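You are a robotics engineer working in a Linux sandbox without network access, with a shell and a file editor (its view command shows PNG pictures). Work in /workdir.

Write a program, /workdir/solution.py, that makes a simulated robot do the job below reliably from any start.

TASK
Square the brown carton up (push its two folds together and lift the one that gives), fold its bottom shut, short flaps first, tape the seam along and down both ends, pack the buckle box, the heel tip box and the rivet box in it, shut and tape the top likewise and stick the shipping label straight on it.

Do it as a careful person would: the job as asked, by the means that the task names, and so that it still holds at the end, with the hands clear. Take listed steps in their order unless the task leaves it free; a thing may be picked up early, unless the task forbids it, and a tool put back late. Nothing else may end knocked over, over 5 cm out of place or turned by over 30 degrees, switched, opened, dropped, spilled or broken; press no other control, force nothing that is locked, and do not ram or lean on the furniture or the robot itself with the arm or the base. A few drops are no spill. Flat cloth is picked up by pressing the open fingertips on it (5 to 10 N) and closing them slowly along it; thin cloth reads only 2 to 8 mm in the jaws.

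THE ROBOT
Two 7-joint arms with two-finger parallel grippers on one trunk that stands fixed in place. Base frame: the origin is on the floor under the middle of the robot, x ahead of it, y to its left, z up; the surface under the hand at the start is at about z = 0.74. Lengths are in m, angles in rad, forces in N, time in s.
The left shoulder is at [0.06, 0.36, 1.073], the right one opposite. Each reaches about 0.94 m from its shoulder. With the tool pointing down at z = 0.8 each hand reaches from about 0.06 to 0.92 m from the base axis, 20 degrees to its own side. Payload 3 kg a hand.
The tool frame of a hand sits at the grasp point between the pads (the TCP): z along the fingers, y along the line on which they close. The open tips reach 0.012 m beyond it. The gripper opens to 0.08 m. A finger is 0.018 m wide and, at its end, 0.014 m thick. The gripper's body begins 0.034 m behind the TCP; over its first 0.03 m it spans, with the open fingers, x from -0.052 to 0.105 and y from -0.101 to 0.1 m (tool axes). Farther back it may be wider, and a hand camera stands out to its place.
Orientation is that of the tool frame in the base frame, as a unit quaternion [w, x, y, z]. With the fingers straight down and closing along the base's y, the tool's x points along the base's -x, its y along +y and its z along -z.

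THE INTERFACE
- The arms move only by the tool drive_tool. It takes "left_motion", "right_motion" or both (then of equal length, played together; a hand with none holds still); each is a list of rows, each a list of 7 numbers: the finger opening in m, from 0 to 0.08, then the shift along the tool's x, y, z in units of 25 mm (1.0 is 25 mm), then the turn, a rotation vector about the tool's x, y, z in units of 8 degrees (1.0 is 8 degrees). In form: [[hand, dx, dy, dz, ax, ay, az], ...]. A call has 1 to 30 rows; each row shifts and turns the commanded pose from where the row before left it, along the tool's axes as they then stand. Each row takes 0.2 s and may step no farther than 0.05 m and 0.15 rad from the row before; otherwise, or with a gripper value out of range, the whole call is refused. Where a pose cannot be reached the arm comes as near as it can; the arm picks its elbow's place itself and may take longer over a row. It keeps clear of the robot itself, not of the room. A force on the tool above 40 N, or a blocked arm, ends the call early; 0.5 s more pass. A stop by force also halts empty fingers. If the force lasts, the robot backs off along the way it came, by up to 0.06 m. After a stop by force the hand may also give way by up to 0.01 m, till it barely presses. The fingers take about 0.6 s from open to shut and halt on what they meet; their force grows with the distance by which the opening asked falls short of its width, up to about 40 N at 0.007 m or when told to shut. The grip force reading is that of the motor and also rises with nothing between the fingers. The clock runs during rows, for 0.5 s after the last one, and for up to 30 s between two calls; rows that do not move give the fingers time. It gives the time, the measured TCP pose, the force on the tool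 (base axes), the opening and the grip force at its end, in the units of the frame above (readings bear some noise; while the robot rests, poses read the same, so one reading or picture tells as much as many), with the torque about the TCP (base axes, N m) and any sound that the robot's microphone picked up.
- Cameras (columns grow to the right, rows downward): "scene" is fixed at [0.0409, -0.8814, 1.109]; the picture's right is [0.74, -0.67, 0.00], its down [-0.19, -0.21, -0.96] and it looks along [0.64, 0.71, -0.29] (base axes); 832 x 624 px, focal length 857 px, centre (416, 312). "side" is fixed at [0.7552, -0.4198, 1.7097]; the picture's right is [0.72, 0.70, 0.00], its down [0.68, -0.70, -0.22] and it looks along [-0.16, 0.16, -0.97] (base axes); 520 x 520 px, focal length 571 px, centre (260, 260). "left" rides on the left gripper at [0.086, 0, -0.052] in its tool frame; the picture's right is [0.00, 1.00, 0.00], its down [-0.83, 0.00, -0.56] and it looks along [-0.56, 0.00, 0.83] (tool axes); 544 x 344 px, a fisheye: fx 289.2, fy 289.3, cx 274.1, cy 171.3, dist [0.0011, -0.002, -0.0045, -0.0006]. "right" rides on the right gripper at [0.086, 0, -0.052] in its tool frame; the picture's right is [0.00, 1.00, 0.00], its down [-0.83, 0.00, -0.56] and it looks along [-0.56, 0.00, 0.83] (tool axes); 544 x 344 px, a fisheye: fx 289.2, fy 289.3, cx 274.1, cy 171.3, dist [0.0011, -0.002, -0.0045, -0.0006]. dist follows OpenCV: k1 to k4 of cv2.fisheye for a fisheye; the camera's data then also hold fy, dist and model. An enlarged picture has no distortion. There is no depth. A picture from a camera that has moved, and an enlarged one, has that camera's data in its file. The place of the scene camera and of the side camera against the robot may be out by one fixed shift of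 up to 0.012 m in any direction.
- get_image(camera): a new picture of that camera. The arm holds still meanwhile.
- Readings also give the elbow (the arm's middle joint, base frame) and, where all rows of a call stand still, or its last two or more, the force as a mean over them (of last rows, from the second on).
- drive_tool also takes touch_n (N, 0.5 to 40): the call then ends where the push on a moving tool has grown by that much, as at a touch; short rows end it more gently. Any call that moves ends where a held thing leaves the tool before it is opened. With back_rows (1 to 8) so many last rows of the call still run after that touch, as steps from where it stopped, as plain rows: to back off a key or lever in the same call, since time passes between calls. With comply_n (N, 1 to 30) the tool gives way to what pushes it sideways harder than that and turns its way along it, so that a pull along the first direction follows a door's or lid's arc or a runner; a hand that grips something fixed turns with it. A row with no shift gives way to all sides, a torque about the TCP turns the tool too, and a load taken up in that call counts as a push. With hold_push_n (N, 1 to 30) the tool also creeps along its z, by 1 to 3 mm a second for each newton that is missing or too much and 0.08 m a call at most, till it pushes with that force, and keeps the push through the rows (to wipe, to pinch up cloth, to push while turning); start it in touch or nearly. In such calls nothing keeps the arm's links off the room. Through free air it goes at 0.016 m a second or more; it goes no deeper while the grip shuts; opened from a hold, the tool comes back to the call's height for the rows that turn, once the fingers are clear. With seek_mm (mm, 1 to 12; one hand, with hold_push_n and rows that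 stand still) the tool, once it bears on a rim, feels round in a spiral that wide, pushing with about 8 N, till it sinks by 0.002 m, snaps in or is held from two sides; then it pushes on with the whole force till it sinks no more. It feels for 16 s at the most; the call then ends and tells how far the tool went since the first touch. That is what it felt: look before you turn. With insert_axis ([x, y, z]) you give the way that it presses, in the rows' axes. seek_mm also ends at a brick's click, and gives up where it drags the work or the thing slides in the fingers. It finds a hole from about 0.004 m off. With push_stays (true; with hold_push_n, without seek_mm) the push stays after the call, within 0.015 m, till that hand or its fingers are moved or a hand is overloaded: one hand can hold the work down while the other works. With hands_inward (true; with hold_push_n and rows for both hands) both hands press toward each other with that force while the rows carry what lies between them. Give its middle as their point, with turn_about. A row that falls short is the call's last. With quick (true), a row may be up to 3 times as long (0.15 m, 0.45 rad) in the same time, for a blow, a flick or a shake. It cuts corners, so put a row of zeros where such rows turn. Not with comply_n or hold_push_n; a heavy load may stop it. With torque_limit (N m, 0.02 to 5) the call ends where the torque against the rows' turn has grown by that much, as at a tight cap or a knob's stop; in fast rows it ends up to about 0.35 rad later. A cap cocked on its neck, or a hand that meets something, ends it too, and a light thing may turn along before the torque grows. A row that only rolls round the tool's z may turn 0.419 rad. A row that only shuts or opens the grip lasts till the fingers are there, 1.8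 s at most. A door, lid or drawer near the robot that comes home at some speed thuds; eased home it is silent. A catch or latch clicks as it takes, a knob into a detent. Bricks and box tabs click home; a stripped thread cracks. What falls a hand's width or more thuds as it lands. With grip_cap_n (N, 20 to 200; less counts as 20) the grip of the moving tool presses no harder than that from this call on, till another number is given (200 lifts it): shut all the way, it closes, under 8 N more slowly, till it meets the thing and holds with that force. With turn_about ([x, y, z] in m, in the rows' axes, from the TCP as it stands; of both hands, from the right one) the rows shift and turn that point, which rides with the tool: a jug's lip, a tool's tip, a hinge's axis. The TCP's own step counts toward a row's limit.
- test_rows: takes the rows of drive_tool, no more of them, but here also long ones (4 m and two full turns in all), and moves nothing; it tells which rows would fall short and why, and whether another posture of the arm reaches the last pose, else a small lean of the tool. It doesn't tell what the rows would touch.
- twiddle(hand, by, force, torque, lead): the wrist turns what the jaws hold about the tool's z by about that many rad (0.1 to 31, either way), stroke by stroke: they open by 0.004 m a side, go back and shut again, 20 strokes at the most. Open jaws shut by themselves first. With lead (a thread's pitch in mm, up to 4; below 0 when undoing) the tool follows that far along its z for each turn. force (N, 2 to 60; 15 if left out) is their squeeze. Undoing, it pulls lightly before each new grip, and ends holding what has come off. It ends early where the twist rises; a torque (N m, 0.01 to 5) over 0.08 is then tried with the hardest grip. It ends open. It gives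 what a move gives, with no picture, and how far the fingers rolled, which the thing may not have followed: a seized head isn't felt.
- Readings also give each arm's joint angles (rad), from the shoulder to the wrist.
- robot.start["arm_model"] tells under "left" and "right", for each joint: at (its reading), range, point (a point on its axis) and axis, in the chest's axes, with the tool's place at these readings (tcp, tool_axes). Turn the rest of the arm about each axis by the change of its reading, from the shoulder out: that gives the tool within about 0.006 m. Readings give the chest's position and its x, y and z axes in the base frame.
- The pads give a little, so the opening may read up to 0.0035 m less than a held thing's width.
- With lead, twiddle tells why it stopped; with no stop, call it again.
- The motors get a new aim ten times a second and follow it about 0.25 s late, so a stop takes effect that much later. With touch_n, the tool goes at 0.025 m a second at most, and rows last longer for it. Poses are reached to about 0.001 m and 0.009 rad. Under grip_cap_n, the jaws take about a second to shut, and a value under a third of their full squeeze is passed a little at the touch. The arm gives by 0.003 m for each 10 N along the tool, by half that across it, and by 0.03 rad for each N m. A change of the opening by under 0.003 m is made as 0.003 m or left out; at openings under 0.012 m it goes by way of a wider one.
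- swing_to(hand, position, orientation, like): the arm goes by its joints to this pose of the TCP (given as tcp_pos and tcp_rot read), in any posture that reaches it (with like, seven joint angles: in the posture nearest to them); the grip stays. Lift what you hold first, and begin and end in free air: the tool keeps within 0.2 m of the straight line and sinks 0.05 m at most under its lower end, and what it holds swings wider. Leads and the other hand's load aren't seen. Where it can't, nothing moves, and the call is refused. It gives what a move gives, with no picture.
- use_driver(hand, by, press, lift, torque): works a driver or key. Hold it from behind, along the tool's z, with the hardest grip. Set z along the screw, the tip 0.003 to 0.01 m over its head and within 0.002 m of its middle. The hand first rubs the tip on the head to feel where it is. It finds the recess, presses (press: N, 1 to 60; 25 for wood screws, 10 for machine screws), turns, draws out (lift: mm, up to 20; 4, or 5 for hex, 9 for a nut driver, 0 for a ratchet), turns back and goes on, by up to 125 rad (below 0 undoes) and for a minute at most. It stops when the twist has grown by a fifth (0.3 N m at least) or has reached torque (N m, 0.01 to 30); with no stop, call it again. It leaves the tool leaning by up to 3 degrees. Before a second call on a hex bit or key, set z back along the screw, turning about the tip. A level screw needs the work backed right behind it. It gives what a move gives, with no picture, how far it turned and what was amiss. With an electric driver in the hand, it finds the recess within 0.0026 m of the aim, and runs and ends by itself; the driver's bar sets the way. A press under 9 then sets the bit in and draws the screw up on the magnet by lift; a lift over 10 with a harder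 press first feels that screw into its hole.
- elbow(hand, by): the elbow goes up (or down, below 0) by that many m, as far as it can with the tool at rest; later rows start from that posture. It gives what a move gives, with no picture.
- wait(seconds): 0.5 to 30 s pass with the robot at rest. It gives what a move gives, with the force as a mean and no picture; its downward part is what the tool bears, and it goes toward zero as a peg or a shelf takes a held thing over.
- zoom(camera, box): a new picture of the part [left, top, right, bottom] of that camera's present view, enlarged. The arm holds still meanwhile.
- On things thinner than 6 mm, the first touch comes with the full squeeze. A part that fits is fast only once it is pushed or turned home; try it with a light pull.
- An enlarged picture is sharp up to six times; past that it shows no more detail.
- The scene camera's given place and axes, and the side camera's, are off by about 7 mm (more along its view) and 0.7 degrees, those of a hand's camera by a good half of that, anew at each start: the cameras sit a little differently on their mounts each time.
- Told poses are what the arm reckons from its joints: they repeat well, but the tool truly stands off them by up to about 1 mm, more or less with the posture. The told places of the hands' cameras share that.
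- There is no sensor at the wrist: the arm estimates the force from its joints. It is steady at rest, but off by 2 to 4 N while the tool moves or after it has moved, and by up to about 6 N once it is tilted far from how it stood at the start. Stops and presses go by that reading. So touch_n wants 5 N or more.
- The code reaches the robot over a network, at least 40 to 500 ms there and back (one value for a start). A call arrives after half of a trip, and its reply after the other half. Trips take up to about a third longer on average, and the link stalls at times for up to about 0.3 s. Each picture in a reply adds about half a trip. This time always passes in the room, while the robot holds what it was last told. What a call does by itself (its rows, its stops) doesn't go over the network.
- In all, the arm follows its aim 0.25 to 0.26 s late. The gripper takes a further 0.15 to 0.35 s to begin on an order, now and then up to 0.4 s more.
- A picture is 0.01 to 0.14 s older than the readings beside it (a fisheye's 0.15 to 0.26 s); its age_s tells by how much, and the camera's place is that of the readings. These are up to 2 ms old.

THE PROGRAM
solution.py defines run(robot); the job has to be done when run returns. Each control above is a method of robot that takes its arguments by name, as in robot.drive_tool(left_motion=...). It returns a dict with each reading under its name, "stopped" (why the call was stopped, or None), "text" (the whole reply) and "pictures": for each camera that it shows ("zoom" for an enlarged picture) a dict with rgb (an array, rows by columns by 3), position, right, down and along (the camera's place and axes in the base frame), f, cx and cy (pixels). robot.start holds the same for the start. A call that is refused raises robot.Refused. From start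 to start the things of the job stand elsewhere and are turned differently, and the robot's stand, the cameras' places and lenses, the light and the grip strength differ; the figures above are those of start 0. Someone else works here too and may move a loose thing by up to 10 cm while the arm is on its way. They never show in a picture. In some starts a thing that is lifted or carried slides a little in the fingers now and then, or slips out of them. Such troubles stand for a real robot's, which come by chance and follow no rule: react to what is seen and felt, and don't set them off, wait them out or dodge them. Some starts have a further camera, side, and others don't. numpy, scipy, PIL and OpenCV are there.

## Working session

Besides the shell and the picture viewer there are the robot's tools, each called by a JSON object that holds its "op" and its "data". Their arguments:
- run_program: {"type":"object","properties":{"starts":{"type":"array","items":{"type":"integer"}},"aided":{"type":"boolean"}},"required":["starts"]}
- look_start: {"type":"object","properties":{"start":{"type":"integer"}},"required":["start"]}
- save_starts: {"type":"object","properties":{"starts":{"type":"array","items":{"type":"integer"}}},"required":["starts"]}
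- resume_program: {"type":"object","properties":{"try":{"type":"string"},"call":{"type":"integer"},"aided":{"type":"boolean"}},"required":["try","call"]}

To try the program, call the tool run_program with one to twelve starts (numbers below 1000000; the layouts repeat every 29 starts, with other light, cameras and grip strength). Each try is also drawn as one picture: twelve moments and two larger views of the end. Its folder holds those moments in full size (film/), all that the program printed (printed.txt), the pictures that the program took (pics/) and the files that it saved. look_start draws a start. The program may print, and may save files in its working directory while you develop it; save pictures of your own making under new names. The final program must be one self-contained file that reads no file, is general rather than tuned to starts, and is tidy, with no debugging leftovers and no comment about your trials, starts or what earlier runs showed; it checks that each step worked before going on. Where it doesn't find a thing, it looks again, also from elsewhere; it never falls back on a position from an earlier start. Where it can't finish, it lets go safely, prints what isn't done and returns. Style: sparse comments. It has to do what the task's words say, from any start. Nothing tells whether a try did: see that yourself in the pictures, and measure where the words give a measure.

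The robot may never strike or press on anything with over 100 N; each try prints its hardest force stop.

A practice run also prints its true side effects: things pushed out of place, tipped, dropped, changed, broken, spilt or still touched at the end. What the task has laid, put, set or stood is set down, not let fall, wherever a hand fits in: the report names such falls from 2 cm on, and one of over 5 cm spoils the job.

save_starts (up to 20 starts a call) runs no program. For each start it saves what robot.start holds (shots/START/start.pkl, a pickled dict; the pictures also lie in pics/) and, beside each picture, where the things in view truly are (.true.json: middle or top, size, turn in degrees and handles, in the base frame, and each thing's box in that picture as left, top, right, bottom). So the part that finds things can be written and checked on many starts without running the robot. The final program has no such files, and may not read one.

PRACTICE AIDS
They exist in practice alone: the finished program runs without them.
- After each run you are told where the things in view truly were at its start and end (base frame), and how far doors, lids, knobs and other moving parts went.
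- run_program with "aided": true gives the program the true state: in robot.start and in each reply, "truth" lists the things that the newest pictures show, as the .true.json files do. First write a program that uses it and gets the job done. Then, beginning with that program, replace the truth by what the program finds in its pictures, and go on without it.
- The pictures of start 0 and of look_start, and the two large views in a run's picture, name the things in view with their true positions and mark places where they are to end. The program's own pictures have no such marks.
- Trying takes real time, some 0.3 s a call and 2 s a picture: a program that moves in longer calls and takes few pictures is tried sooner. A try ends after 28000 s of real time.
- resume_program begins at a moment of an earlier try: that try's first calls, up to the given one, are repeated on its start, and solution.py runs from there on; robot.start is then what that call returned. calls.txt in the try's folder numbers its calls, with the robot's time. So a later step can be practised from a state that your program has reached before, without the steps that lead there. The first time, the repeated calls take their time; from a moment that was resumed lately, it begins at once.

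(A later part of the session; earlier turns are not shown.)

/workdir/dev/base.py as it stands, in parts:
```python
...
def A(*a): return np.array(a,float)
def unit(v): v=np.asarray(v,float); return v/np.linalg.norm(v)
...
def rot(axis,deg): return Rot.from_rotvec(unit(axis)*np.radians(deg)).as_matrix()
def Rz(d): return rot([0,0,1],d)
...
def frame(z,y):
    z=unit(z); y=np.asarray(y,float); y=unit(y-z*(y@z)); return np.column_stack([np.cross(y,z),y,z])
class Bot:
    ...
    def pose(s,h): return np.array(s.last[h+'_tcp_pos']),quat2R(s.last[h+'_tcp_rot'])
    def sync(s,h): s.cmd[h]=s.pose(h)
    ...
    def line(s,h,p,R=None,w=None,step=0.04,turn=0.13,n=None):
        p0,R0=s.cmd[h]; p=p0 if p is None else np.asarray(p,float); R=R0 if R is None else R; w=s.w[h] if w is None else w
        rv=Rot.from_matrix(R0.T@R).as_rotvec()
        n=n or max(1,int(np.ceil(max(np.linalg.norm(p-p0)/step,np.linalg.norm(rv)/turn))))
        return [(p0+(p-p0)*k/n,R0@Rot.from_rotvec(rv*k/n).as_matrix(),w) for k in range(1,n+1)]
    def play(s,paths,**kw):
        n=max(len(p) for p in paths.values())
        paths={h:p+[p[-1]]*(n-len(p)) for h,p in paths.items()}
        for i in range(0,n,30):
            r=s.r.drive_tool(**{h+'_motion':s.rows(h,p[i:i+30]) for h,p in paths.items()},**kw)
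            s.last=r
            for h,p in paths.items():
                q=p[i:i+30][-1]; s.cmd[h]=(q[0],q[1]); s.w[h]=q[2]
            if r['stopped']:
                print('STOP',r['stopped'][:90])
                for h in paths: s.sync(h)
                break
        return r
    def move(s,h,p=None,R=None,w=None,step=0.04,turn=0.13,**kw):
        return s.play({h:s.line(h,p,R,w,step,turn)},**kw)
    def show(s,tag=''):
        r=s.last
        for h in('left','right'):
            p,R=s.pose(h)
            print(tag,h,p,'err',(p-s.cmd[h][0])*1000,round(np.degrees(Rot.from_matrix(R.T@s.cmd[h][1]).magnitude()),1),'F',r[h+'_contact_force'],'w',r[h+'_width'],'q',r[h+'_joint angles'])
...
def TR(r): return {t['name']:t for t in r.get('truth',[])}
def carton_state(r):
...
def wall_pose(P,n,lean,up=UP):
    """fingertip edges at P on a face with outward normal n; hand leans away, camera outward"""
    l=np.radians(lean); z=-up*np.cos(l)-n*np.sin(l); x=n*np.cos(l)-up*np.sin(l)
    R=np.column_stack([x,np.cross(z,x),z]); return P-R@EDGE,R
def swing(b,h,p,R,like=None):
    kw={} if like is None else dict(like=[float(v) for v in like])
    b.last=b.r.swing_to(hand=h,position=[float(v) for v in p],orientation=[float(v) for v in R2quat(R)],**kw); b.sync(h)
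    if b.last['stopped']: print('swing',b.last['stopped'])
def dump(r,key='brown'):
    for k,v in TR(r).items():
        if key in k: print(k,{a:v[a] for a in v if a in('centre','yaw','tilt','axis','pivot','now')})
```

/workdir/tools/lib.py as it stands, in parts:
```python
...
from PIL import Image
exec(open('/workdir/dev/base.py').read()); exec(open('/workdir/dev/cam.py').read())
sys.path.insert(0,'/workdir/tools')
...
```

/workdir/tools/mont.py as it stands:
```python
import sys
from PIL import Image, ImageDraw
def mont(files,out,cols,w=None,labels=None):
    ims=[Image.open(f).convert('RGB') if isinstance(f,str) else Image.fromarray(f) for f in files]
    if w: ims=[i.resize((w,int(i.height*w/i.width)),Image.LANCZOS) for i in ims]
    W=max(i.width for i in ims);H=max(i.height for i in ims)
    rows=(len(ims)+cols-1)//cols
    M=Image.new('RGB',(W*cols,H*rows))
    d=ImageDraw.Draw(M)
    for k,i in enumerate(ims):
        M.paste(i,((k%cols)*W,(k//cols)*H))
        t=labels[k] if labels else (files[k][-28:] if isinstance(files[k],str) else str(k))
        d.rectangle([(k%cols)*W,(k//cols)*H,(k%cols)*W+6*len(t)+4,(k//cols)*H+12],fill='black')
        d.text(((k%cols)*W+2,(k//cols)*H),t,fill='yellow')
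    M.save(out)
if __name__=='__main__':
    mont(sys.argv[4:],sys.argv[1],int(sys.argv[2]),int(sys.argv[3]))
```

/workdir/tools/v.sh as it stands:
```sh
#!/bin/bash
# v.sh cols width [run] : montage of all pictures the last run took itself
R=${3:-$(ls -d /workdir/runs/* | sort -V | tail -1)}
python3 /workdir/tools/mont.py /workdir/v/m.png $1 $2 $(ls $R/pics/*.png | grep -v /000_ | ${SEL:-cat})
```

View /workdir/v/m.png

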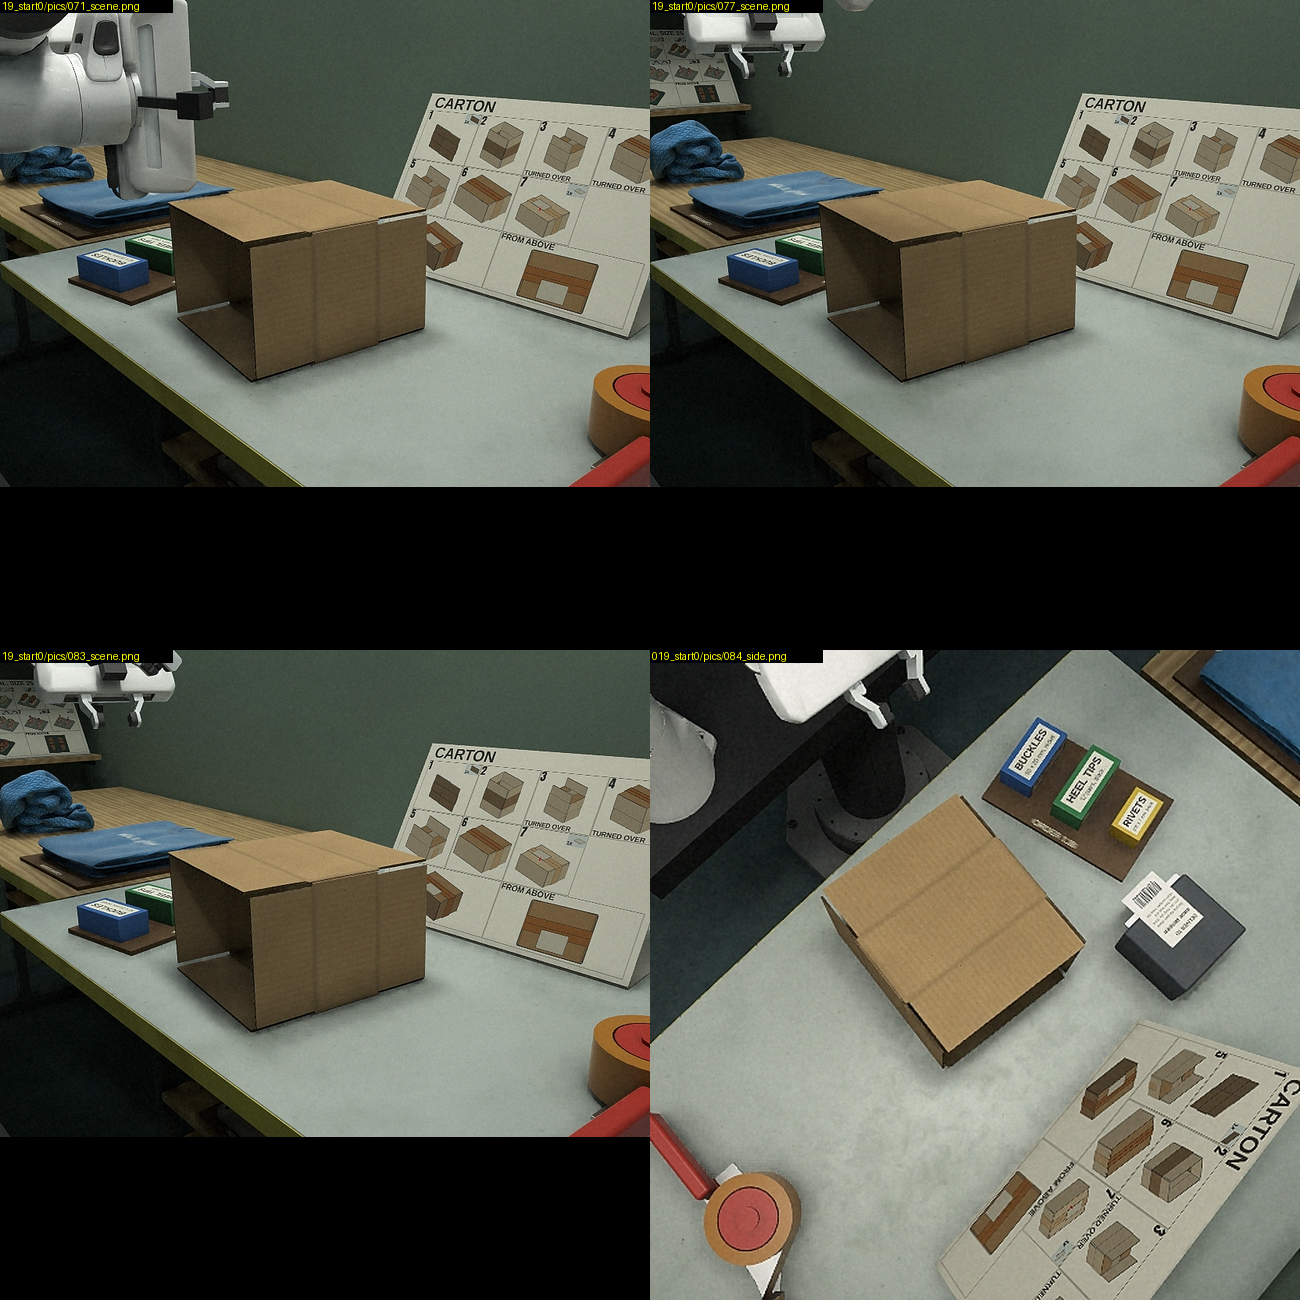

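```bash
cd /workdir; python3 - <<'E'
s=open('dev/base.py').read()
s=s.replace("""                for h in paths: s.sync(h)
                break
""","""                for h in paths: s.sync(h)
                break
            for h in paths:
                p,R=s.pose(h); e=np.linalg.norm(p-s.cmd[h][0]); a=Rot.from_matrix(R.T@s.cmd[h][1]).magnitude()
                if e>0.02 or a>0.15:
                    s.show('SHORT'); raise RuntimeError(f'{h} fell short {e:.3f} {a:.2f} '+r['text'][:300])
""")
open('dev/base.py','w').write(s)
E
cat > dev/e1.py <<'E'
def run(robot):
    b=Bot(robot)
    lx=Rz(-98)[:,0]; ly=Rz(-98)[:,1]
    T=A(0.552,-0.25,0.897)
    def sh(t): r=b.last; print(t,carton_state(r),r['right_contact_force'],r['right_ft_torque'],r['right_width'],r['right_grasp_force'],r['right_joint angles'])
    b.move('left',A(0.5,0.1,1.05))
    R=frame(-UP,-lx)
    b.move('right',T+UP*0.07,R,w=0.08,turn=0.14); sh('over')
    b.move('right',T+UP*0.018); b.move('right',T,touch_n=5); sh('touch')
    P=b.cmd['right'][0]-UP*0.004; b.move('right',P); sh('press')
    for a in (30,60,98):
        b.move('right',P,Rz(a)@R,turn=0.06); sh(a)
    b.move('right',P+UP*0.05); sh('up')
    dump(robot.get_image(camera='side'))
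E
cat dev/base.py dev/cam.py dev/e1.py > solution.py
```

```text
(no output)
```

{"op": "resume_program", "data": {"try": "013_start0", "call": 41, "aided": true}}

```text
start 0: the program ran to its end; ended at 96 s after 10 calls; force stops 0; side effects: none; picture: runs/020_start0/film.png
truly, at the start (base frame, m): brown carton middle [0.55, -0.288, 0.742], turned -98.0 degrees; buckle box middle [0.436, 0.031, 0.766], turned 101.0 degrees; brown carton inside top [0.509, -0.282, 0.818], turned -98.0 degrees; heel tip box middle [0.522, 0.048, 0.767], turned 101.0 degrees; rivet box middle [0.604, 0.064, 0.764], turned 101.0 degrees; shipping label middle [0.722, -0.034, 0.815], turned -91.0 degrees; brown carton front bottom flap middle [0.465, -0.275, 0.742], turned to 0.0 degrees (shut 90.0, open 0.0); brown carton left bottom flap middle [0.473, -0.246, 0.748], turned to 0.0 degrees (shut 90.0, open 0.0); brown carton back bottom flap middle [0.444, -0.424, 0.751], turned to 0.0 degrees (shut 90.0, open 0.0); brown carton right bottom flap middle [0.443, -0.454, 0.744], turned to -0.0 degrees (shut 90.0, open 0.0); brown carton left wall middle [0.555, -0.258, 0.748], turned to 2.0 degrees (shut 90.0, open 0.0); brown carton back wall middle [0.529, -0.436, 0.751], turned to 178.0 degrees (shut 90.0, open 0.0); brown carton right wall middle [0.525, -0.466, 0.744], turned to 2.0 degrees (shut 90.0, open 0.0); order board middle [0.521, 0.038, 0.744], turned 11.0 degrees; brown carton left top flap middle [0.636, -0.269, 0.748], turned to 0.0 degrees (shut 90.0, open 0.0); brown carton front top flap middle [0.636, -0.3, 0.742], turned to 0.0 degrees (shut 90.0, open 0.0)
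truly, at the end (base frame, m): brown carton middle [0.549, -0.253, 0.742], turned -59.0 degrees; buckle box middle [0.436, 0.031, 0.766], turned 101.0 degrees; brown carton inside top [0.513, -0.275, 0.818], turned -59.0 degrees; heel tip box middle [0.522, 0.048, 0.767], turned 101.0 degrees; rivet box middle [0.604, 0.064, 0.764], turned 101.0 degrees; shipping label middle [0.722, -0.034, 0.815], turned -91.0 degrees; brown carton back wall middle [0.557, -0.265, 0.895], turned to 95.6 degrees (shut 90.0, open 0.0); brown carton back top flap middle [0.631, -0.22, 0.895], turned to 0.0 degrees (shut 90.0, open 0.0); brown carton back bottom flap middle [0.483, -0.31, 0.895], turned to 0.0 degrees (shut 90.0, open 0.0); brown carton left wall middle [0.498, -0.168, 0.819], turned to 84.4 degrees (shut 90.0, open 0.0); brown carton right wall middle [0.609, -0.35, 0.818], turned to 84.4 degrees (shut 90.0, open 0.0); brown carton left top flap middle [0.568, -0.125, 0.819], turned to 0.0 degrees (shut 90.0, open 0.0); brown carton left bottom flap middle [0.427, -0.21, 0.819], turned to 0.0 degrees (shut 90.0, open 0.0); brown carton right top flap middle [0.679, -0.308, 0.818], turned to -0.0 degrees (shut 90.0, open 0.0); brown carton right bottom flap middle [0.538, -0.393, 0.818], turned to -0.0 degrees (shut 90.0, open 0.0); brown carton front top flap middle [0.623, -0.208, 0.742], turned to 0.1 degrees (shut 90.0, open 0.0)
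truly, parts that move: brown carton front bottom flap turns from 90 (shut) to 0 (open) degrees: 0 at the start, 0 to 0.3 on the way, 0.3 at the end; brown carton left bottom flap turns from 90 (shut) to 0 (open) degrees: 0 at the start, 0 to 0 on the way, 0 at the end; brown carton back bottom flap turns from 90 (shut) to 0 (open) degrees: 0 at the start, 0 to 0 on the way, 0 at the end; brown carton right bottom flap turns from 90 (shut) to 0 (open) degrees: -0 at the start, -0 to -0 on the way, -0 at the end; brown carton left wall turns from 90 (shut) to 0 (open) degrees: 2 at the start, 2 to 92.8 on the way, 84.4 at the end; brown carton back wall turns from 90 (shut) to 0 (open) degrees: 178 at the start, 87.2 to 178 on the way, 95.6 at the end; brown carton right wall turns from 90 (shut) to 0 (open) degrees: 2 at the start, 2 to 92.8 on the way, 84.4 at the end; brown carton left top flap turns from 90 (shut) to 0 (open) degrees: 0 at the start, 0 to 0 on the way, 0 at the end
b0.0 | T: l0.0 r-0.0 f0.1 b0.0  [-3.4, 0.9, 8.2] [-0.34, -0.07, 0.14] 0.0801 0.0 [0.302, 0.127, -0.079, 2.381, 0.014, 0.63, 0.351]
30 C[0.556, -0.257, 0.742] yaw-84.0 tilt0 rw92.4 | B: l0.0 r-0.0 f0.3 b0.0 | T: l0.0 r-0.0 f0.1 b0.0  [0.1, -0.5, 7.7] [-0.19, -0.03, 0.15] 0.0801 0.1 [0.257, 0.129, -0.035, 2.377, 0.007, 0.632, -0.164]
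60 C[0.554, -0.256, 0.742] yaw-70.0 tilt0 rw90.5 | B: l0.0 r-0.0 f0.3 b0.0 | T: l0.0 r-0.0 f0.1 b0.0  [0.9, 0.8, 8.2] [-0.22, 0.02, 0.02] 0.0798 0.1 [0.211, 0.133, 0.01, 2.372, -0.005, 0.641, -0.682]
98 C[0.55, -0.253, 0.742] yaw-59.0 tilt0 rw84.3 | B: l0.0 r-0.0 f0.3 b0.0 | T: l0.0 r-0.0 f0.1 b0.0  [0.7, 0.1, 7.4] [-0.2, 0.06, -0.03] 0.0798 0.1 [0.154, 0.133, 0.066, 2.374, -0.014, 0.635, -1.34]
up C[0.549, -0.253, 0.742] yaw-59.0 tilt0 rw84.4 | B: l0.0 r-0.0 f0.3 b0.0 | T: l0.0 r-0.0 f0.1 b0.0  [-0.5, -1.1, 0.2] [-0.05, 0.01, 0.22] 0.0801 0.0 [0.15, 0.035, 0.07, 2.353, -0.005, 0.754, -1.349]
brown carton {'centre': [0.549, -0.253, 0.742], 'yaw': -59.0, 'tilt': 0}
brown carton back wall {'centre': [0.557, -0.265, 0.895], 'axis': [-0.86, -0.52, 0.0], 'pivot': [0.611, -0.355, 0.893], 'now': 95.6}
brown carton back top flap {'centre': [0.631, -0.22, 0.895], 'axis': [-0.52, 0.86, 0.0], 'pivot': [0.598, -0.24, 0.895], 'now': 0.0}
brown carton back bottom flap {'centre': [0.483, -0.31, 0.895], 'axis': [0.52, -0.86, 0.0], 'pivot': [0.516, -0.29, 0.895], 'now': 0.0}
brown carton left wall {'centre': [0.498, -0.168, 0.819], 'axis': [-0.86, -0.52, 0.0], 'pivot': [0.502, -0.175, 0.893], 'now': 84.4}
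brown carton right wall {'centre': [0.609, -0.35, 0.818], 'axis': [-0.86, -0.52, 0.0], 'pivot': [0.604, -0.343, 0.743], 'now': 84.4}
brown carton left top flap {'centre': [0.568, -0.125, 0.819], 'axis': [-0.05, 0.08, -1.0], 'pivot': [0.536, -0.145, 0.819], 'now': 0.0}
brown carton left bottom flap {'centre': [0.427, -0.21, 0.819], 'axis': [0.05, -0.08, 1.0], 'pivot': [0.46, -0.191, 0.819], 'now': 0.0}
brown carton right top flap {'centre': [0.679, -0.308, 0.818], 'axis': [0.05, -0.08, 1.0], 'pivot': [0.646, -0.328, 0.818], 'now': -0.0}
brown carton right bottom flap {'centre': [0.538, -0.393, 0.818], 'axis': [-0.05, 0.08, -1.0], 'pivot': [0.571, -0.373, 0.818], 'now': -0.0}
brown carton front top flap {'centre': [0.623, -0.208, 0.742], 'axis': [0.52, -0.86, 0.0], 'pivot': [0.591, -0.228, 0.742], 'now': 0.1}
brown carton front bottom flap {'centre': [0.476, -0.298, 0.742], 'axis': [-0.52, 0.86, 0.0], 'pivot': [0.508, -0.278, 0.742], 'now': 0.3}
```

```bash
cd /workdir; head -9 $(ls -d runs/* | tail -1)/printed.txt | cut -c1-220
```

```text
over C[0.551, -0.257, 0.742] yaw-98.0 tilt0 rw92.6 | B: l0.0 r-0.0 f0.1 b0.0 | T: l0.0 r-0.0 f0.1 b0.0  [0.1, -0.2, -0.3] [-0.24, 0.09, 0.04] 0.0801 0.0 [0.307, 0.014, -0.086, 2.346, -0.002, 0.78, 0.367]
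STOP stopped in row 1 (right hand): the force on the tool changed by as much as was asked; the 
touch C[0.551, -0.257, 0.742] yaw-98.0 tilt0 rw92.6 | B: l0.0 r-0.0 f0.1 b0.0 | T: l0.0 r-0.0 f0.1 b0.0  [-1.0, 0.2, 0.3] [-0.29, -0.15, 0.17] 0.0801 0.0 [0.302, 0.127, -0.08, 2.381, 0.014, 0.632, 0.349]
press C[0.551, -0.257, 0.742] yaw-98.0 tilt0 rw92.8 | B: l0.0 r-0.0 f0.1 b0.0 | T: l0.0 r-0.0 f0.1 b0.0  [-3.4, 0.9, 8.2] [-0.34, -0.07, 0.14] 0.0801 0.0 [0.302, 0.127, -0.079, 2.381, 0.014, 0.63, 0.351]
30 C[0.556, -0.257, 0.742] yaw-84.0 tilt0 rw92.4 | B: l0.0 r-0.0 f0.3 b0.0 | T: l0.0 r-0.0 f0.1 b0.0  [0.1, -0.5, 7.7] [-0.19, -0.03, 0.15] 0.0801 0.1 [0.257, 0.129, -0.035, 2.377, 0.007, 0.632, -0.164]
60 C[0.554, -0.256, 0.742] yaw-70.0 tilt0 rw90.5 | B: l0.0 r-0.0 f0.3 b0.0 | T: l0.0 r-0.0 f0.1 b0.0  [0.9, 0.8, 8.2] [-0.22, 0.02, 0.02] 0.0798 0.1 [0.211, 0.133, 0.01, 2.372, -0.005, 0.641, -0.682]
98 C[0.55, -0.253, 0.742] yaw-59.0 tilt0 rw84.3 | B: l0.0 r-0.0 f0.3 b0.0 | T: l0.0 r-0.0 f0.1 b0.0  [0.7, 0.1, 7.4] [-0.2, 0.06, -0.03] 0.0798 0.1 [0.154, 0.133, 0.066, 2.374, -0.014, 0.635, -1.34]
up C[0.549, -0.253, 0.742] yaw-59.0 tilt0 rw84.4 | B: l0.0 r-0.0 f0.3 b0.0 | T: l0.0 r-0.0 f0.1 b0.0  [-0.5, -1.1, 0.2] [-0.05, 0.01, 0.22] 0.0801 0.0 [0.15, 0.035, 0.07, 2.353, -0.005, 0.754, -1.349]
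brown carton {'centre': [0.549, -0.253, 0.742], 'yaw': -59.0, 'tilt': 0}
```

```bash
cd /workdir; cat >> dev/base.py <<'E'
def both(b,P,step=0.04,turn=0.13,**kw):
    n=max(len(b.line(h,*P[h],step=step,turn=turn)) for h in P)
    return b.play({h:b.line(h,*P[h],n=n) for h in P},**kw)
def shr(b,t,h='right'): r=b.last; print(t,carton_state(r),r[h+'_contact_force'],r[h+'_ft_torque'],r[h+'_width'],np.round(r[h+'_joint angles'],1),r.get('sound',''))
E
cat > dev/e1.py <<'E'
def run(robot):
    b=Bot(robot)
    C=A(0.552,-0.25,0.818)
    def clamp(C,yaw,half,z):
        lx=Rz(yaw)[:,0]
        return {h:(*wall_pose(A(*(C+n*half)[:2],z),n,10),0.06) for h,n in(('left',-lx),('right',lx))}
    both(b,clamp(C,-98,0.125,0.93)); both(b,clamp(C,-98,0.125,0.875)); both(b,clamp(C,-98,0.1095,0.875),step=0.004); shr(b,'clamp')
    path={'left':[],'right':[]}
    for y in np.linspace(-98,-35,15)[1:]:
        for h,p in clamp(C,y,0.1095,0.875).items(): path[h].append(p)
    b.play(path); shr(b,'turned'); b.show()
    both(b,clamp(C,-35,0.125,0.875)); both(b,clamp(C,-35,0.14,0.96))
    b.move('left',A(0.5,0.1,1.05))
    c=TR(robot.get_image(camera='side'))['brown carton']; print(c)
    lx=Rz(c['yaw'])[:,0]; ly=Rz(c['yaw'])[:,1]; C=A(*c['centre'][:2],0.818)-lx*0.003
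    R0=frame(ly,UP); p0=-ly*0.100+UP*0.077
    b.move('right',A(0.55,-0.4,1.05),w=0.04)
    swing(b,'right',C+p0-ly*0.045+UP*0.1,R0,[0.4,0.5,-0.8,2.6,1.8,1.9,-1.3]); b.show()
    b.move('right',C+p0-ly*0.045,R0,step=0.02); b.show()
    b.move('right',C+p0,R0,step=0.01); shr(b,'open')
    b.move('right',w=0.0,grip_cap_n=25); b.move('right'); shr(b,'shut')
    robot.get_image(camera='scene')
    b.move('right',C+p0+UP*0.02,step=0.005); shr(b,'lift')
    for ts in([10,20,30],[40,50,60],[70,80,90]):
        path=[]
        for t in np.arange(ts[0]-7.5,ts[-1]+0.1,2.5):
            Q=rot(-lx,t); cc=C+UP*(0.02+0.078*(np.cos(np.radians(t))-1)+0.123*np.sin(np.radians(t)))
            path.append((cc+Q@p0,Q@R0,0.0))
        b.play({'right':path}); shr(b,t)
    robot.get_image(camera='scene')
    p,R=b.cmd['right']
    Z=Rz(-c['yaw']); c2=A(0.53,-0.27,cc[2]); b.move('right',c2+Z@(p-cc),Z@R,turn=0.08); shr(b,'yaw')
    b.move('right',b.cmd['right'][0]-UP*0.021,step=0.004); shr(b,'down')
    b.move('right',w=0.03); shr(b,'open'); b.move('right',b.cmd['right'][0]+UP*0.08); shr(b,'up')
    robot.get_image(camera='scene'); dump(robot.get_image(camera='side'))
E
cat dev/base.py dev/cam.py dev/e1.py > solution.py
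```

```text
(no output)
```

{"op": "resume_program", "data": {"try": "013_start0", "call": 41, "aided": true}}

```text
start 0: the program ran to its end; ended at 122 s after 26 calls; force stops 0; side effects: none; picture: runs/021_start0/film.png
truly, at the start (base frame, m): brown carton middle [0.55, -0.288, 0.742], turned -98.0 degrees; buckle box middle [0.436, 0.031, 0.766], turned 101.0 degrees; brown carton inside top [0.509, -0.282, 0.818], turned -98.0 degrees; heel tip box middle [0.522, 0.048, 0.767], turned 101.0 degrees; rivet box middle [0.604, 0.064, 0.764], turned 101.0 degrees; shipping label middle [0.722, -0.034, 0.815], turned -91.0 degrees; brown carton front bottom flap middle [0.465, -0.275, 0.742], turned to 0.0 degrees (shut 90.0, open 0.0); brown carton left bottom flap middle [0.473, -0.246, 0.748], turned to 0.0 degrees (shut 90.0, open 0.0); brown carton back bottom flap middle [0.444, -0.424, 0.751], turned to 0.0 degrees (shut 90.0, open 0.0); brown carton right bottom flap middle [0.443, -0.454, 0.744], turned to -0.0 degrees (shut 90.0, open 0.0); brown carton left wall middle [0.555, -0.258, 0.748], turned to 2.0 degrees (shut 90.0, open 0.0); brown carton back wall middle [0.529, -0.436, 0.751], turned to 178.0 degrees (shut 90.0, open 0.0); brown carton right wall middle [0.525, -0.466, 0.744], turned to 2.0 degrees (shut 90.0, open 0.0); order board middle [0.521, 0.038, 0.744], turned 11.0 degrees; brown carton left top flap middle [0.636, -0.269, 0.748], turned to 0.0 degrees (shut 90.0, open 0.0); brown carton front top flap middle [0.636, -0.3, 0.742], turned to 0.0 degrees (shut 90.0, open 0.0)
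truly, at the end (base frame, m): brown carton middle [0.532, -0.345, 0.864], turned 0.0 degrees; buckle box middle [0.436, 0.031, 0.766], turned 101.0 degrees; brown carton inside top [0.532, -0.268, 0.906], turned 0.0 degrees; heel tip box middle [0.522, 0.048, 0.767], turned 101.0 degrees; rivet box middle [0.604, 0.064, 0.764], turned 101.0 degrees; shipping label middle [0.722, -0.034, 0.815], turned -91.0 degrees; brown carton back bottom flap middle [0.542, -0.192, 0.95], turned to 0.1 degrees (shut 90.0, open 0.0); brown carton left bottom flap middle [0.43, -0.269, 0.946], turned to 0.2 degrees (shut 90.0, open 0.0); brown carton right bottom flap middle [0.644, -0.268, 0.946], turned to -0.0 degrees (shut 90.0, open 0.0); brown carton front bottom flap middle [0.532, -0.345, 0.95], turned to 0.2 degrees (shut 90.0, open 0.0); brown carton back wall middle [0.542, -0.192, 0.864], turned to 93.7 degrees (shut 90.0, open 0.0); brown carton left wall middle [0.43, -0.269, 0.864], turned to 86.3 degrees (shut 90.0, open 0.0); brown carton right wall middle [0.644, -0.268, 0.864], turned to 86.3 degrees (shut 90.0, open 0.0); brown carton back top flap middle [0.542, -0.192, 0.778], turned to 0.0 degrees (shut 90.0, open 0.0); brown carton left top flap middle [0.43, -0.269, 0.782], turned to 0.0 degrees (shut 90.0, open 0.0); brown carton right top flap middle [0.644, -0.268, 0.782], turned to 0.0 degrees (shut 90.0, open 0.0)
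truly, parts that move: brown carton front bottom flap turns from 90 (shut) to 0 (open) degrees: 0 at the start, 0 to 0.2 on the way, 0.2 at the end; brown carton left bottom flap turns from 90 (shut) to 0 (open) degrees: 0 at the start, 0 to 0.2 on the way, 0.2 at the end; brown carton back bottom flap turns from 90 (shut) to 0 (open) degrees: 0 at the start, -2 to 1 on the way, 0.1 at the end; brown carton right bottom flap turns from 90 (shut) to 0 (open) degrees: -0 at the start, -0 to -0 on the way, -0 at the end; brown carton left wall turns from 90 (shut) to 0 (open) degrees: 2 at the start, 2 to 92.7 on the way, 86.3 at the end; brown carton back wall turns from 90 (shut) to 0 (open) degrees: 178 at the start, 87.3 to 178 on the way, 93.7 at the end; brown carton right wall turns from 90 (shut) to 0 (open) degrees: 2 at the start, 2 to 92.7 on the way, 86.3 at the end; brown carton left top flap turns from 90 (shut) to 0 (open) degrees: 0 at the start, 0 to 0 on the way, 0 at the end
 0.867] yaw-36.0 tilt59 rw86.6 | B: l0.2 r-0.0 f0.2 b-0.4 | T: l0.0 r0.0 b0.0  [-1.2, -1.4, -0.6] [-0.08, -0.28, 0.07] 0.0035 [ 0.1 -0.2  0.1  2.5  0.8  0.5  0.2] 
90.0 C[0.512, -0.293, 0.878] yaw-35.0 tilt88 rw86.6 | B: l0.2 r-0.0 f0.2 b-2.0 | T: l0.0 r0.0 b0.0  [0.4, -0.5, -0.8] [-0.11, -0.01, 0.06] 0.0035 [ 0.1  0.2  0.2  2.1 -0.1  0.9  1. ] 
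yaw C[0.531, -0.342, 0.878] yaw0.0 tilt88 rw86.2 | B: l0.2 r-0.0 f0.2 b-2.0 | T: l0.0 r0.0 b0.0  [0.1, -0.3, -0.9] [-0.08, 0.04, 0.09] 0.0035 [ 0.1 -0.   0.3  2.4  0.   0.8  0.3] 
down C[0.532, -0.345, 0.865] yaw0.0 tilt90 rw86.2 | B: l0.2 r-0.0 f0.2 b0.1 | T: l0.0 r0.0 b0.0  [1.3, 0.1, 3.6] [-0.14, 0.23, 0.15] 0.0035 [ 0.1  0.   0.3  2.4 -0.   0.8  0.3] 
open C[0.532, -0.345, 0.864] yaw0.0 tilt90 rw86.3 | B: l0.2 r-0.0 f0.2 b0.1 | T: l0.0 r0.0 b0.0  [-0.3, -0.1, 1.5] [-0.12, -0.07, 0.11] 0.0304 [ 0.1  0.   0.3  2.4 -0.   0.8  0.3] 
up C[0.532, -0.345, 0.864] yaw0.0 tilt90 rw86.3 | B: l0.2 r-0.0 f0.2 b0.1 | T: l0.0 r0.0 b0.0  [-0.4, 0.5, -0.4] [-0.27, -0.17, 0.09] 0.0304 [ 0.1 -0.1  0.2  2.3  0.   1.   0.3] 
brown carton {'centre': [0.532, -0.345, 0.864], 'yaw': 0.0, 'tilt': 90}
brown carton inside {'yaw': 0.0}
brown carton back bottom flap {'centre': [0.542, -0.192, 0.95], 'axis': [1.0, 0.0, 0.0], 'pivot': [0.542, -0.192, 0.912], 'now': 0.1}
brown carton left bottom flap {'centre': [0.43, -0.269, 0.946], 'axis': [0.06, 1.0, 0.0], 'pivot': [0.43, -0.269, 0.908], 'now': 0.2}
brown carton right bottom flap {'centre': [0.644, -0.268, 0.946], 'axis': [-0.06, -1.0, 0.0], 'pivot': [0.644, -0.268, 0.908], 'now': -0.0}
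brown carton front bottom flap {'centre': [0.532, -0.345, 0.95], 'axis': [-1.0, 0.0, 0.0], 'pivot': [0.532, -0.345, 0.912], 'now': 0.2}
brown carton back wall {'centre': [0.542, -0.192, 0.864], 'axis': [0.0, 0.0, 1.0], 'pivot': [0.647, -0.193, 0.864], 'now': 93.7}
brown carton left wall {'centre': [0.43, -0.269, 0.864], 'axis': [0.0, 0.0, 1.0], 'pivot': [0.437, -0.194, 0.864], 'now': 86.3}
brown carton right wall {'centre': [0.644, -0.268, 0.864], 'axis': [0.0, 0.0, 1.0], 'pivot': [0.637, -0.343, 0.864], 'now': 86.3}
brown carton back top flap {'centre': [0.542, -0.192, 0.778], 'axis': [-1.0, 0.0, 0.0], 'pivot': [0.542, -0.192, 0.816], 'now': 0.0}
brown carton left top flap {'centre': [0.43, -0.269, 0.782], 'axis': [-0.06, -1.0, 0.0], 'pivot': [0.43, -0.269, 0.82], 'now': 0.0}
brown carton right top flap {'centre': [0.644, -0.268, 0.782], 'axis': [0.06, 1.0, 0.0], 'pivot': [0.644, -0.268, 0.82], 'now': 0.0}
```

```bash
cd /workdir; SEL="tail -4" bash tools/v.sh 2 650; grep -v "^ left" $(ls -d runs/* | tail -1)/printed.txt | head -16 | cut -c1-200
```

```text
clamp C[0.551, -0.256, 0.742] yaw-98.0 tilt0 rw92.7 | B: l0.0 r-0.0 f0.1 b0.0 | T: l0.0 r-0.0 f0.1 b0.0  [-0.2, -0.7, -0.2] [-0.03, -0.19, -0.01] 0.0598 [ 0.2  0.1 -0.3  2.5  0.4  0.6 -1.8] 
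turned C[0.554, -0.234, 0.742] yaw-35.0 tilt0 rw86.6 | B: l0.2 r-0.0 f0.2 b0.0 | T: l0.0 r0.0 f0.1 b0.0  [-0.1, 0.0, 0.7] [-0.14, -0.05, -0.02] 0.0598 [ 0.2  0.4 -0.2  1.9  0.2  0.9 -2.6] 
 right [ 0.6506 -0.3181  0.8843] err [-0.0644  0.9856 -0.9549] 0.2 F [-0.1, 0.0, 0.7] w 0.0598 q [0.195, 0.45, -0.161, 1.934, 0.222, 0.918, -2.634]
{'name': 'brown carton', 'centre': [0.554, -0.234, 0.742], 'size': [0.21, 0.096, 0.004], 'yaw': -35.0, 'tilt': 0, 'foot_top_z': [0.74, 0.743]}
 right [ 0.4682 -0.3513  0.9948] err [0. 0. 0.] 0.0 F [-4.3, 0.6, 0.3] w 0.0399 q [-0.079, -0.063, -0.414, 2.782, 1.672, 1.497, -1.155]
 right [ 0.4687 -0.3504  0.895 ] err [0.326  0.6563 0.    ] 0.2 F [-3.4, -0.2, 1.4] w 0.0399 q [-0.101, 0.34, -0.382, 2.674, 1.737, 1.674, -1.403]
open C[0.554, -0.234, 0.742] yaw-35.0 tilt0 rw86.6 | B: l0.2 r-0.0 f0.2 b0.0 | T: l0.0 r0.0 f0.1 b0.0  [-3.6, 0.4, 0.2] [-0.23, -0.13, -0.16] 0.0399 [-0.   0.3 -0.3  2.7  1.9  1.6 -1.4] 
shut C[0.554, -0.234, 0.742] yaw-35.0 tilt0 rw86.6 | B: l0.2 r-0.0 f0.2 b-0.0 | T: l0.0 r0.0 f0.1 b0.0  [-2.6, 0.7, 0.5] [-0.28, -0.13, -0.12] 0.0035 [-0.   0.3 -0.3  2.6  1.9  1.6 -1.4] 
lift C[0.552, -0.237, 0.761] yaw-35.0 tilt1 rw86.6 | B: l0.2 r-0.0 f0.2 b0.8 | T: l0.0 r0.0 f0.1 b0.0  [-3.9, -0.3, -0.7] [-0.14, -0.04, -0.32] 0.0035 [-0.   0.3 -0.3  2.7  1.8  1.6 -1.3] 
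30.0 C[0.531, -0.267, 0.825] yaw-35.0 tilt31 rw86.6 | B: l0.2 r-0.0 f0.2 b1.0 | T: l0.0 r0.0 b0.0  [-2.3, -1.2, -1.1] [-0.1, -0.17, -0.04] 0.0035 [ 0.1 -0.2 -0.1  2.7  1.6  0.8 -0.7] 
60.0 C[0.517, -0.286, 0.867] yaw-36.0 tilt59 rw86.6 | B: l0.2 r-0.0 f0.2 b-0.4 | T: l0.0 r0.0 b0.0  [-1.2, -1.4, -0.6] [-0.08, -0.28, 0.07] 0.0035 [ 0.1 -0.2  0.1  2.5  0.8  0.5  0.2] 
90.0 C[0.512, -0.293, 0.878] yaw-35.0 tilt88 rw86.6 | B: l0.2 r-0.0 f0.2 b-2.0 | T: l0.0 r0.0 b0.0  [0.4, -0.5, -0.8] [-0.11, -0.01, 0.06] 0.0035 [ 0.1  0.2  0.2  2.1 -0.1  0.9  1. ] 
yaw C[0.531, -0.342, 0.878] yaw0.0 tilt88 rw86.2 | B: l0.2 r-0.0 f0.2 b-2.0 | T: l0.0 r0.0 b0.0  [0.1, -0.3, -0.9] [-0.08, 0.04, 0.09] 0.0035 [ 0.1 -0.   0.3  2.4  0.   0.8  0.3] 
down C[0.532, -0.345, 0.865] yaw0.0 tilt90 rw86.2 | B: l0.2 r-0.0 f0.2 b0.1 | T: l0.0 r0.0 b0.0  [1.3, 0.1, 3.6] [-0.14, 0.23, 0.15] 0.0035 [ 0.1  0.   0.3  2.4 -0.   0.8  0.3] 
open C[0.532, -0.345, 0.864] yaw0.0 tilt90 rw86.3 | B: l0.2 r-0.0 f0.2 b0.1 | T: l0.0 r0.0 b0.0  [-0.3, -0.1, 1.5] [-0.12, -0.07, 0.11] 0.0304 [ 0.1  0.   0.3  2.4 -0.   0.8  0.3] 
up C[0.532, -0.345, 0.864] yaw0.0 tilt90 rw86.3 | B: l0.2 r-0.0 f0.2 b0.1 | T: l0.0 r0.0 b0.0  [-0.4, 0.5, -0.4] [-0.27, -0.17, 0.09] 0.0304 [ 0.1 -0.1  0.2  2.3  0.   1.   0.3] 
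```

View /workdir/v/m.png

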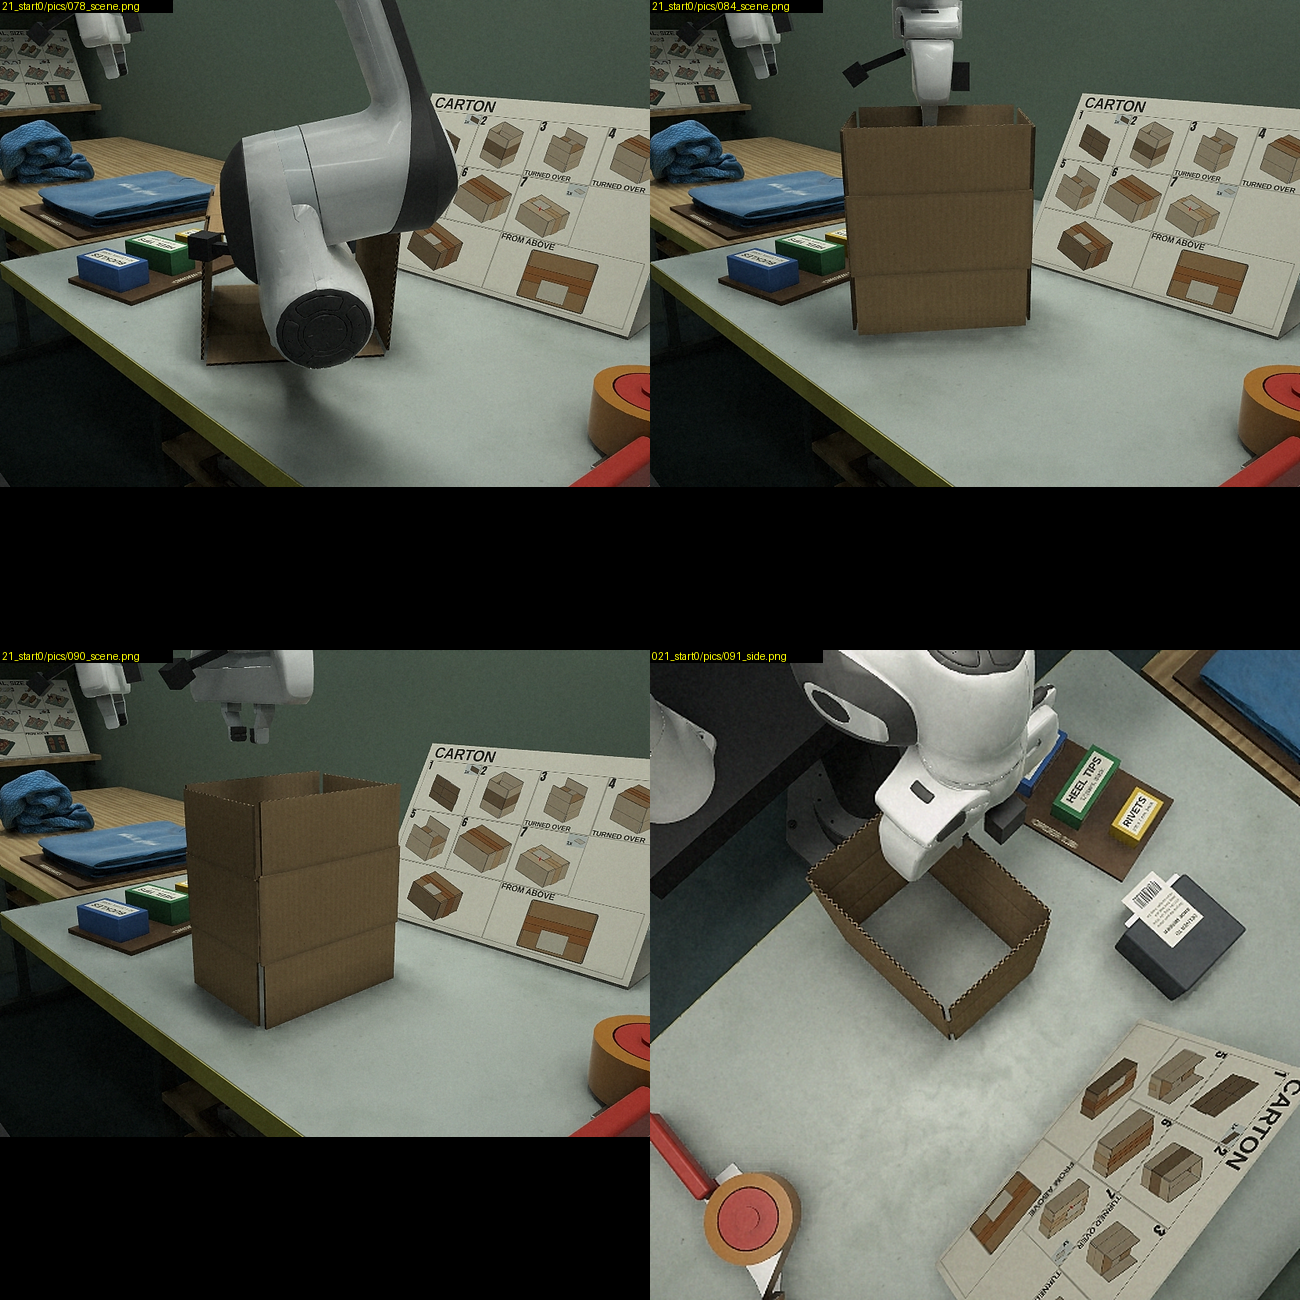

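```bash
cd /workdir
cat > dev/e1.py <<'E'
def run(robot):
    b=Bot(robot); b.w['right']=0.03
    p,R=b.cmd['right']; g=p-UP*0.079
    b.move('right',g,step=0.02); b.move('right',w=0.0); b.move('right',g+UP*0.015,step=0.005)
    c=A(0.537,-0.2685,g[2]+0.015); c2=A(0.53,-0.25,c[2]); Z=Rz(-90)
    b.move('right',c2+Z@(g+UP*0.015-c),Z@R,turn=0.1); b.move('right',b.cmd['right'][0]-UP*0.015,step=0.004); shr(b,'set')
    b.move('right',w=0.03); b.move('right',b.cmd['right'][0]+UP*0.08)
    T=TR(robot.get_image(camera='side'))
    H={'left':A(*T['brown carton left bottom flap']['pivot']),'right':A(*T['brown carton right bottom flap']['pivot'])}; print(H)
    n=unit(H['left']-H['right']); N={'left':n,'right':-n}
    def pose(h,th,r=0.055,lean=45,off=0.0):
        t=np.radians(th); l=np.radians(lean); o=N[h]
        f=UP*np.cos(t)-o*np.sin(t); m=o*np.cos(t)+UP*np.sin(t)
        z=-UP*np.cos(l)-o*np.sin(l); R=frame(z,o)
        if R[0,0]>0: R=frame(z,-o)
        ext=0.012*(-z@m)+0.014*abs(R[:,1]@m)
        return H[h]+f*r+m*(0.002+ext+off),R,0.0
    def sh(t): r=b.last; print(t,carton_state(r),r['left_contact_force'],r['right_contact_force'])
    both(b,{h:(pose(h,0,off=0.04)[0]+UP*0.08,*pose(h,0)[1:]) for h in N}); b.show()
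    both(b,{h:pose(h,0,off=0.015) for h in N}); sh('near')
    def arc(a0,a1):
        b.play({h:[pose(h,t) for t in np.linspace(a0,a1,int(abs(a1-a0)/3)+2)[1:]] for h in N}); sh(a1)
    arc(-10,0); arc(0,10); arc(10,20); arc(20,40); arc(40,60); robot.get_image(camera='scene')
    arc(60,40); arc(40,20); arc(20,60); arc(60,75); arc(75,88); robot.get_image(camera='scene'); robot.get_image(camera='side')
    arc(88,70); arc(70,50); arc(50,30); arc(30,88)
    b.last=robot.wait(seconds=20); sh('dwell'); arc(88,60); arc(60,30)
    robot.get_image(camera='scene')
E
cat dev/base.py dev/cam.py dev/e1.py > solution.py
```

```text
(no output)
```

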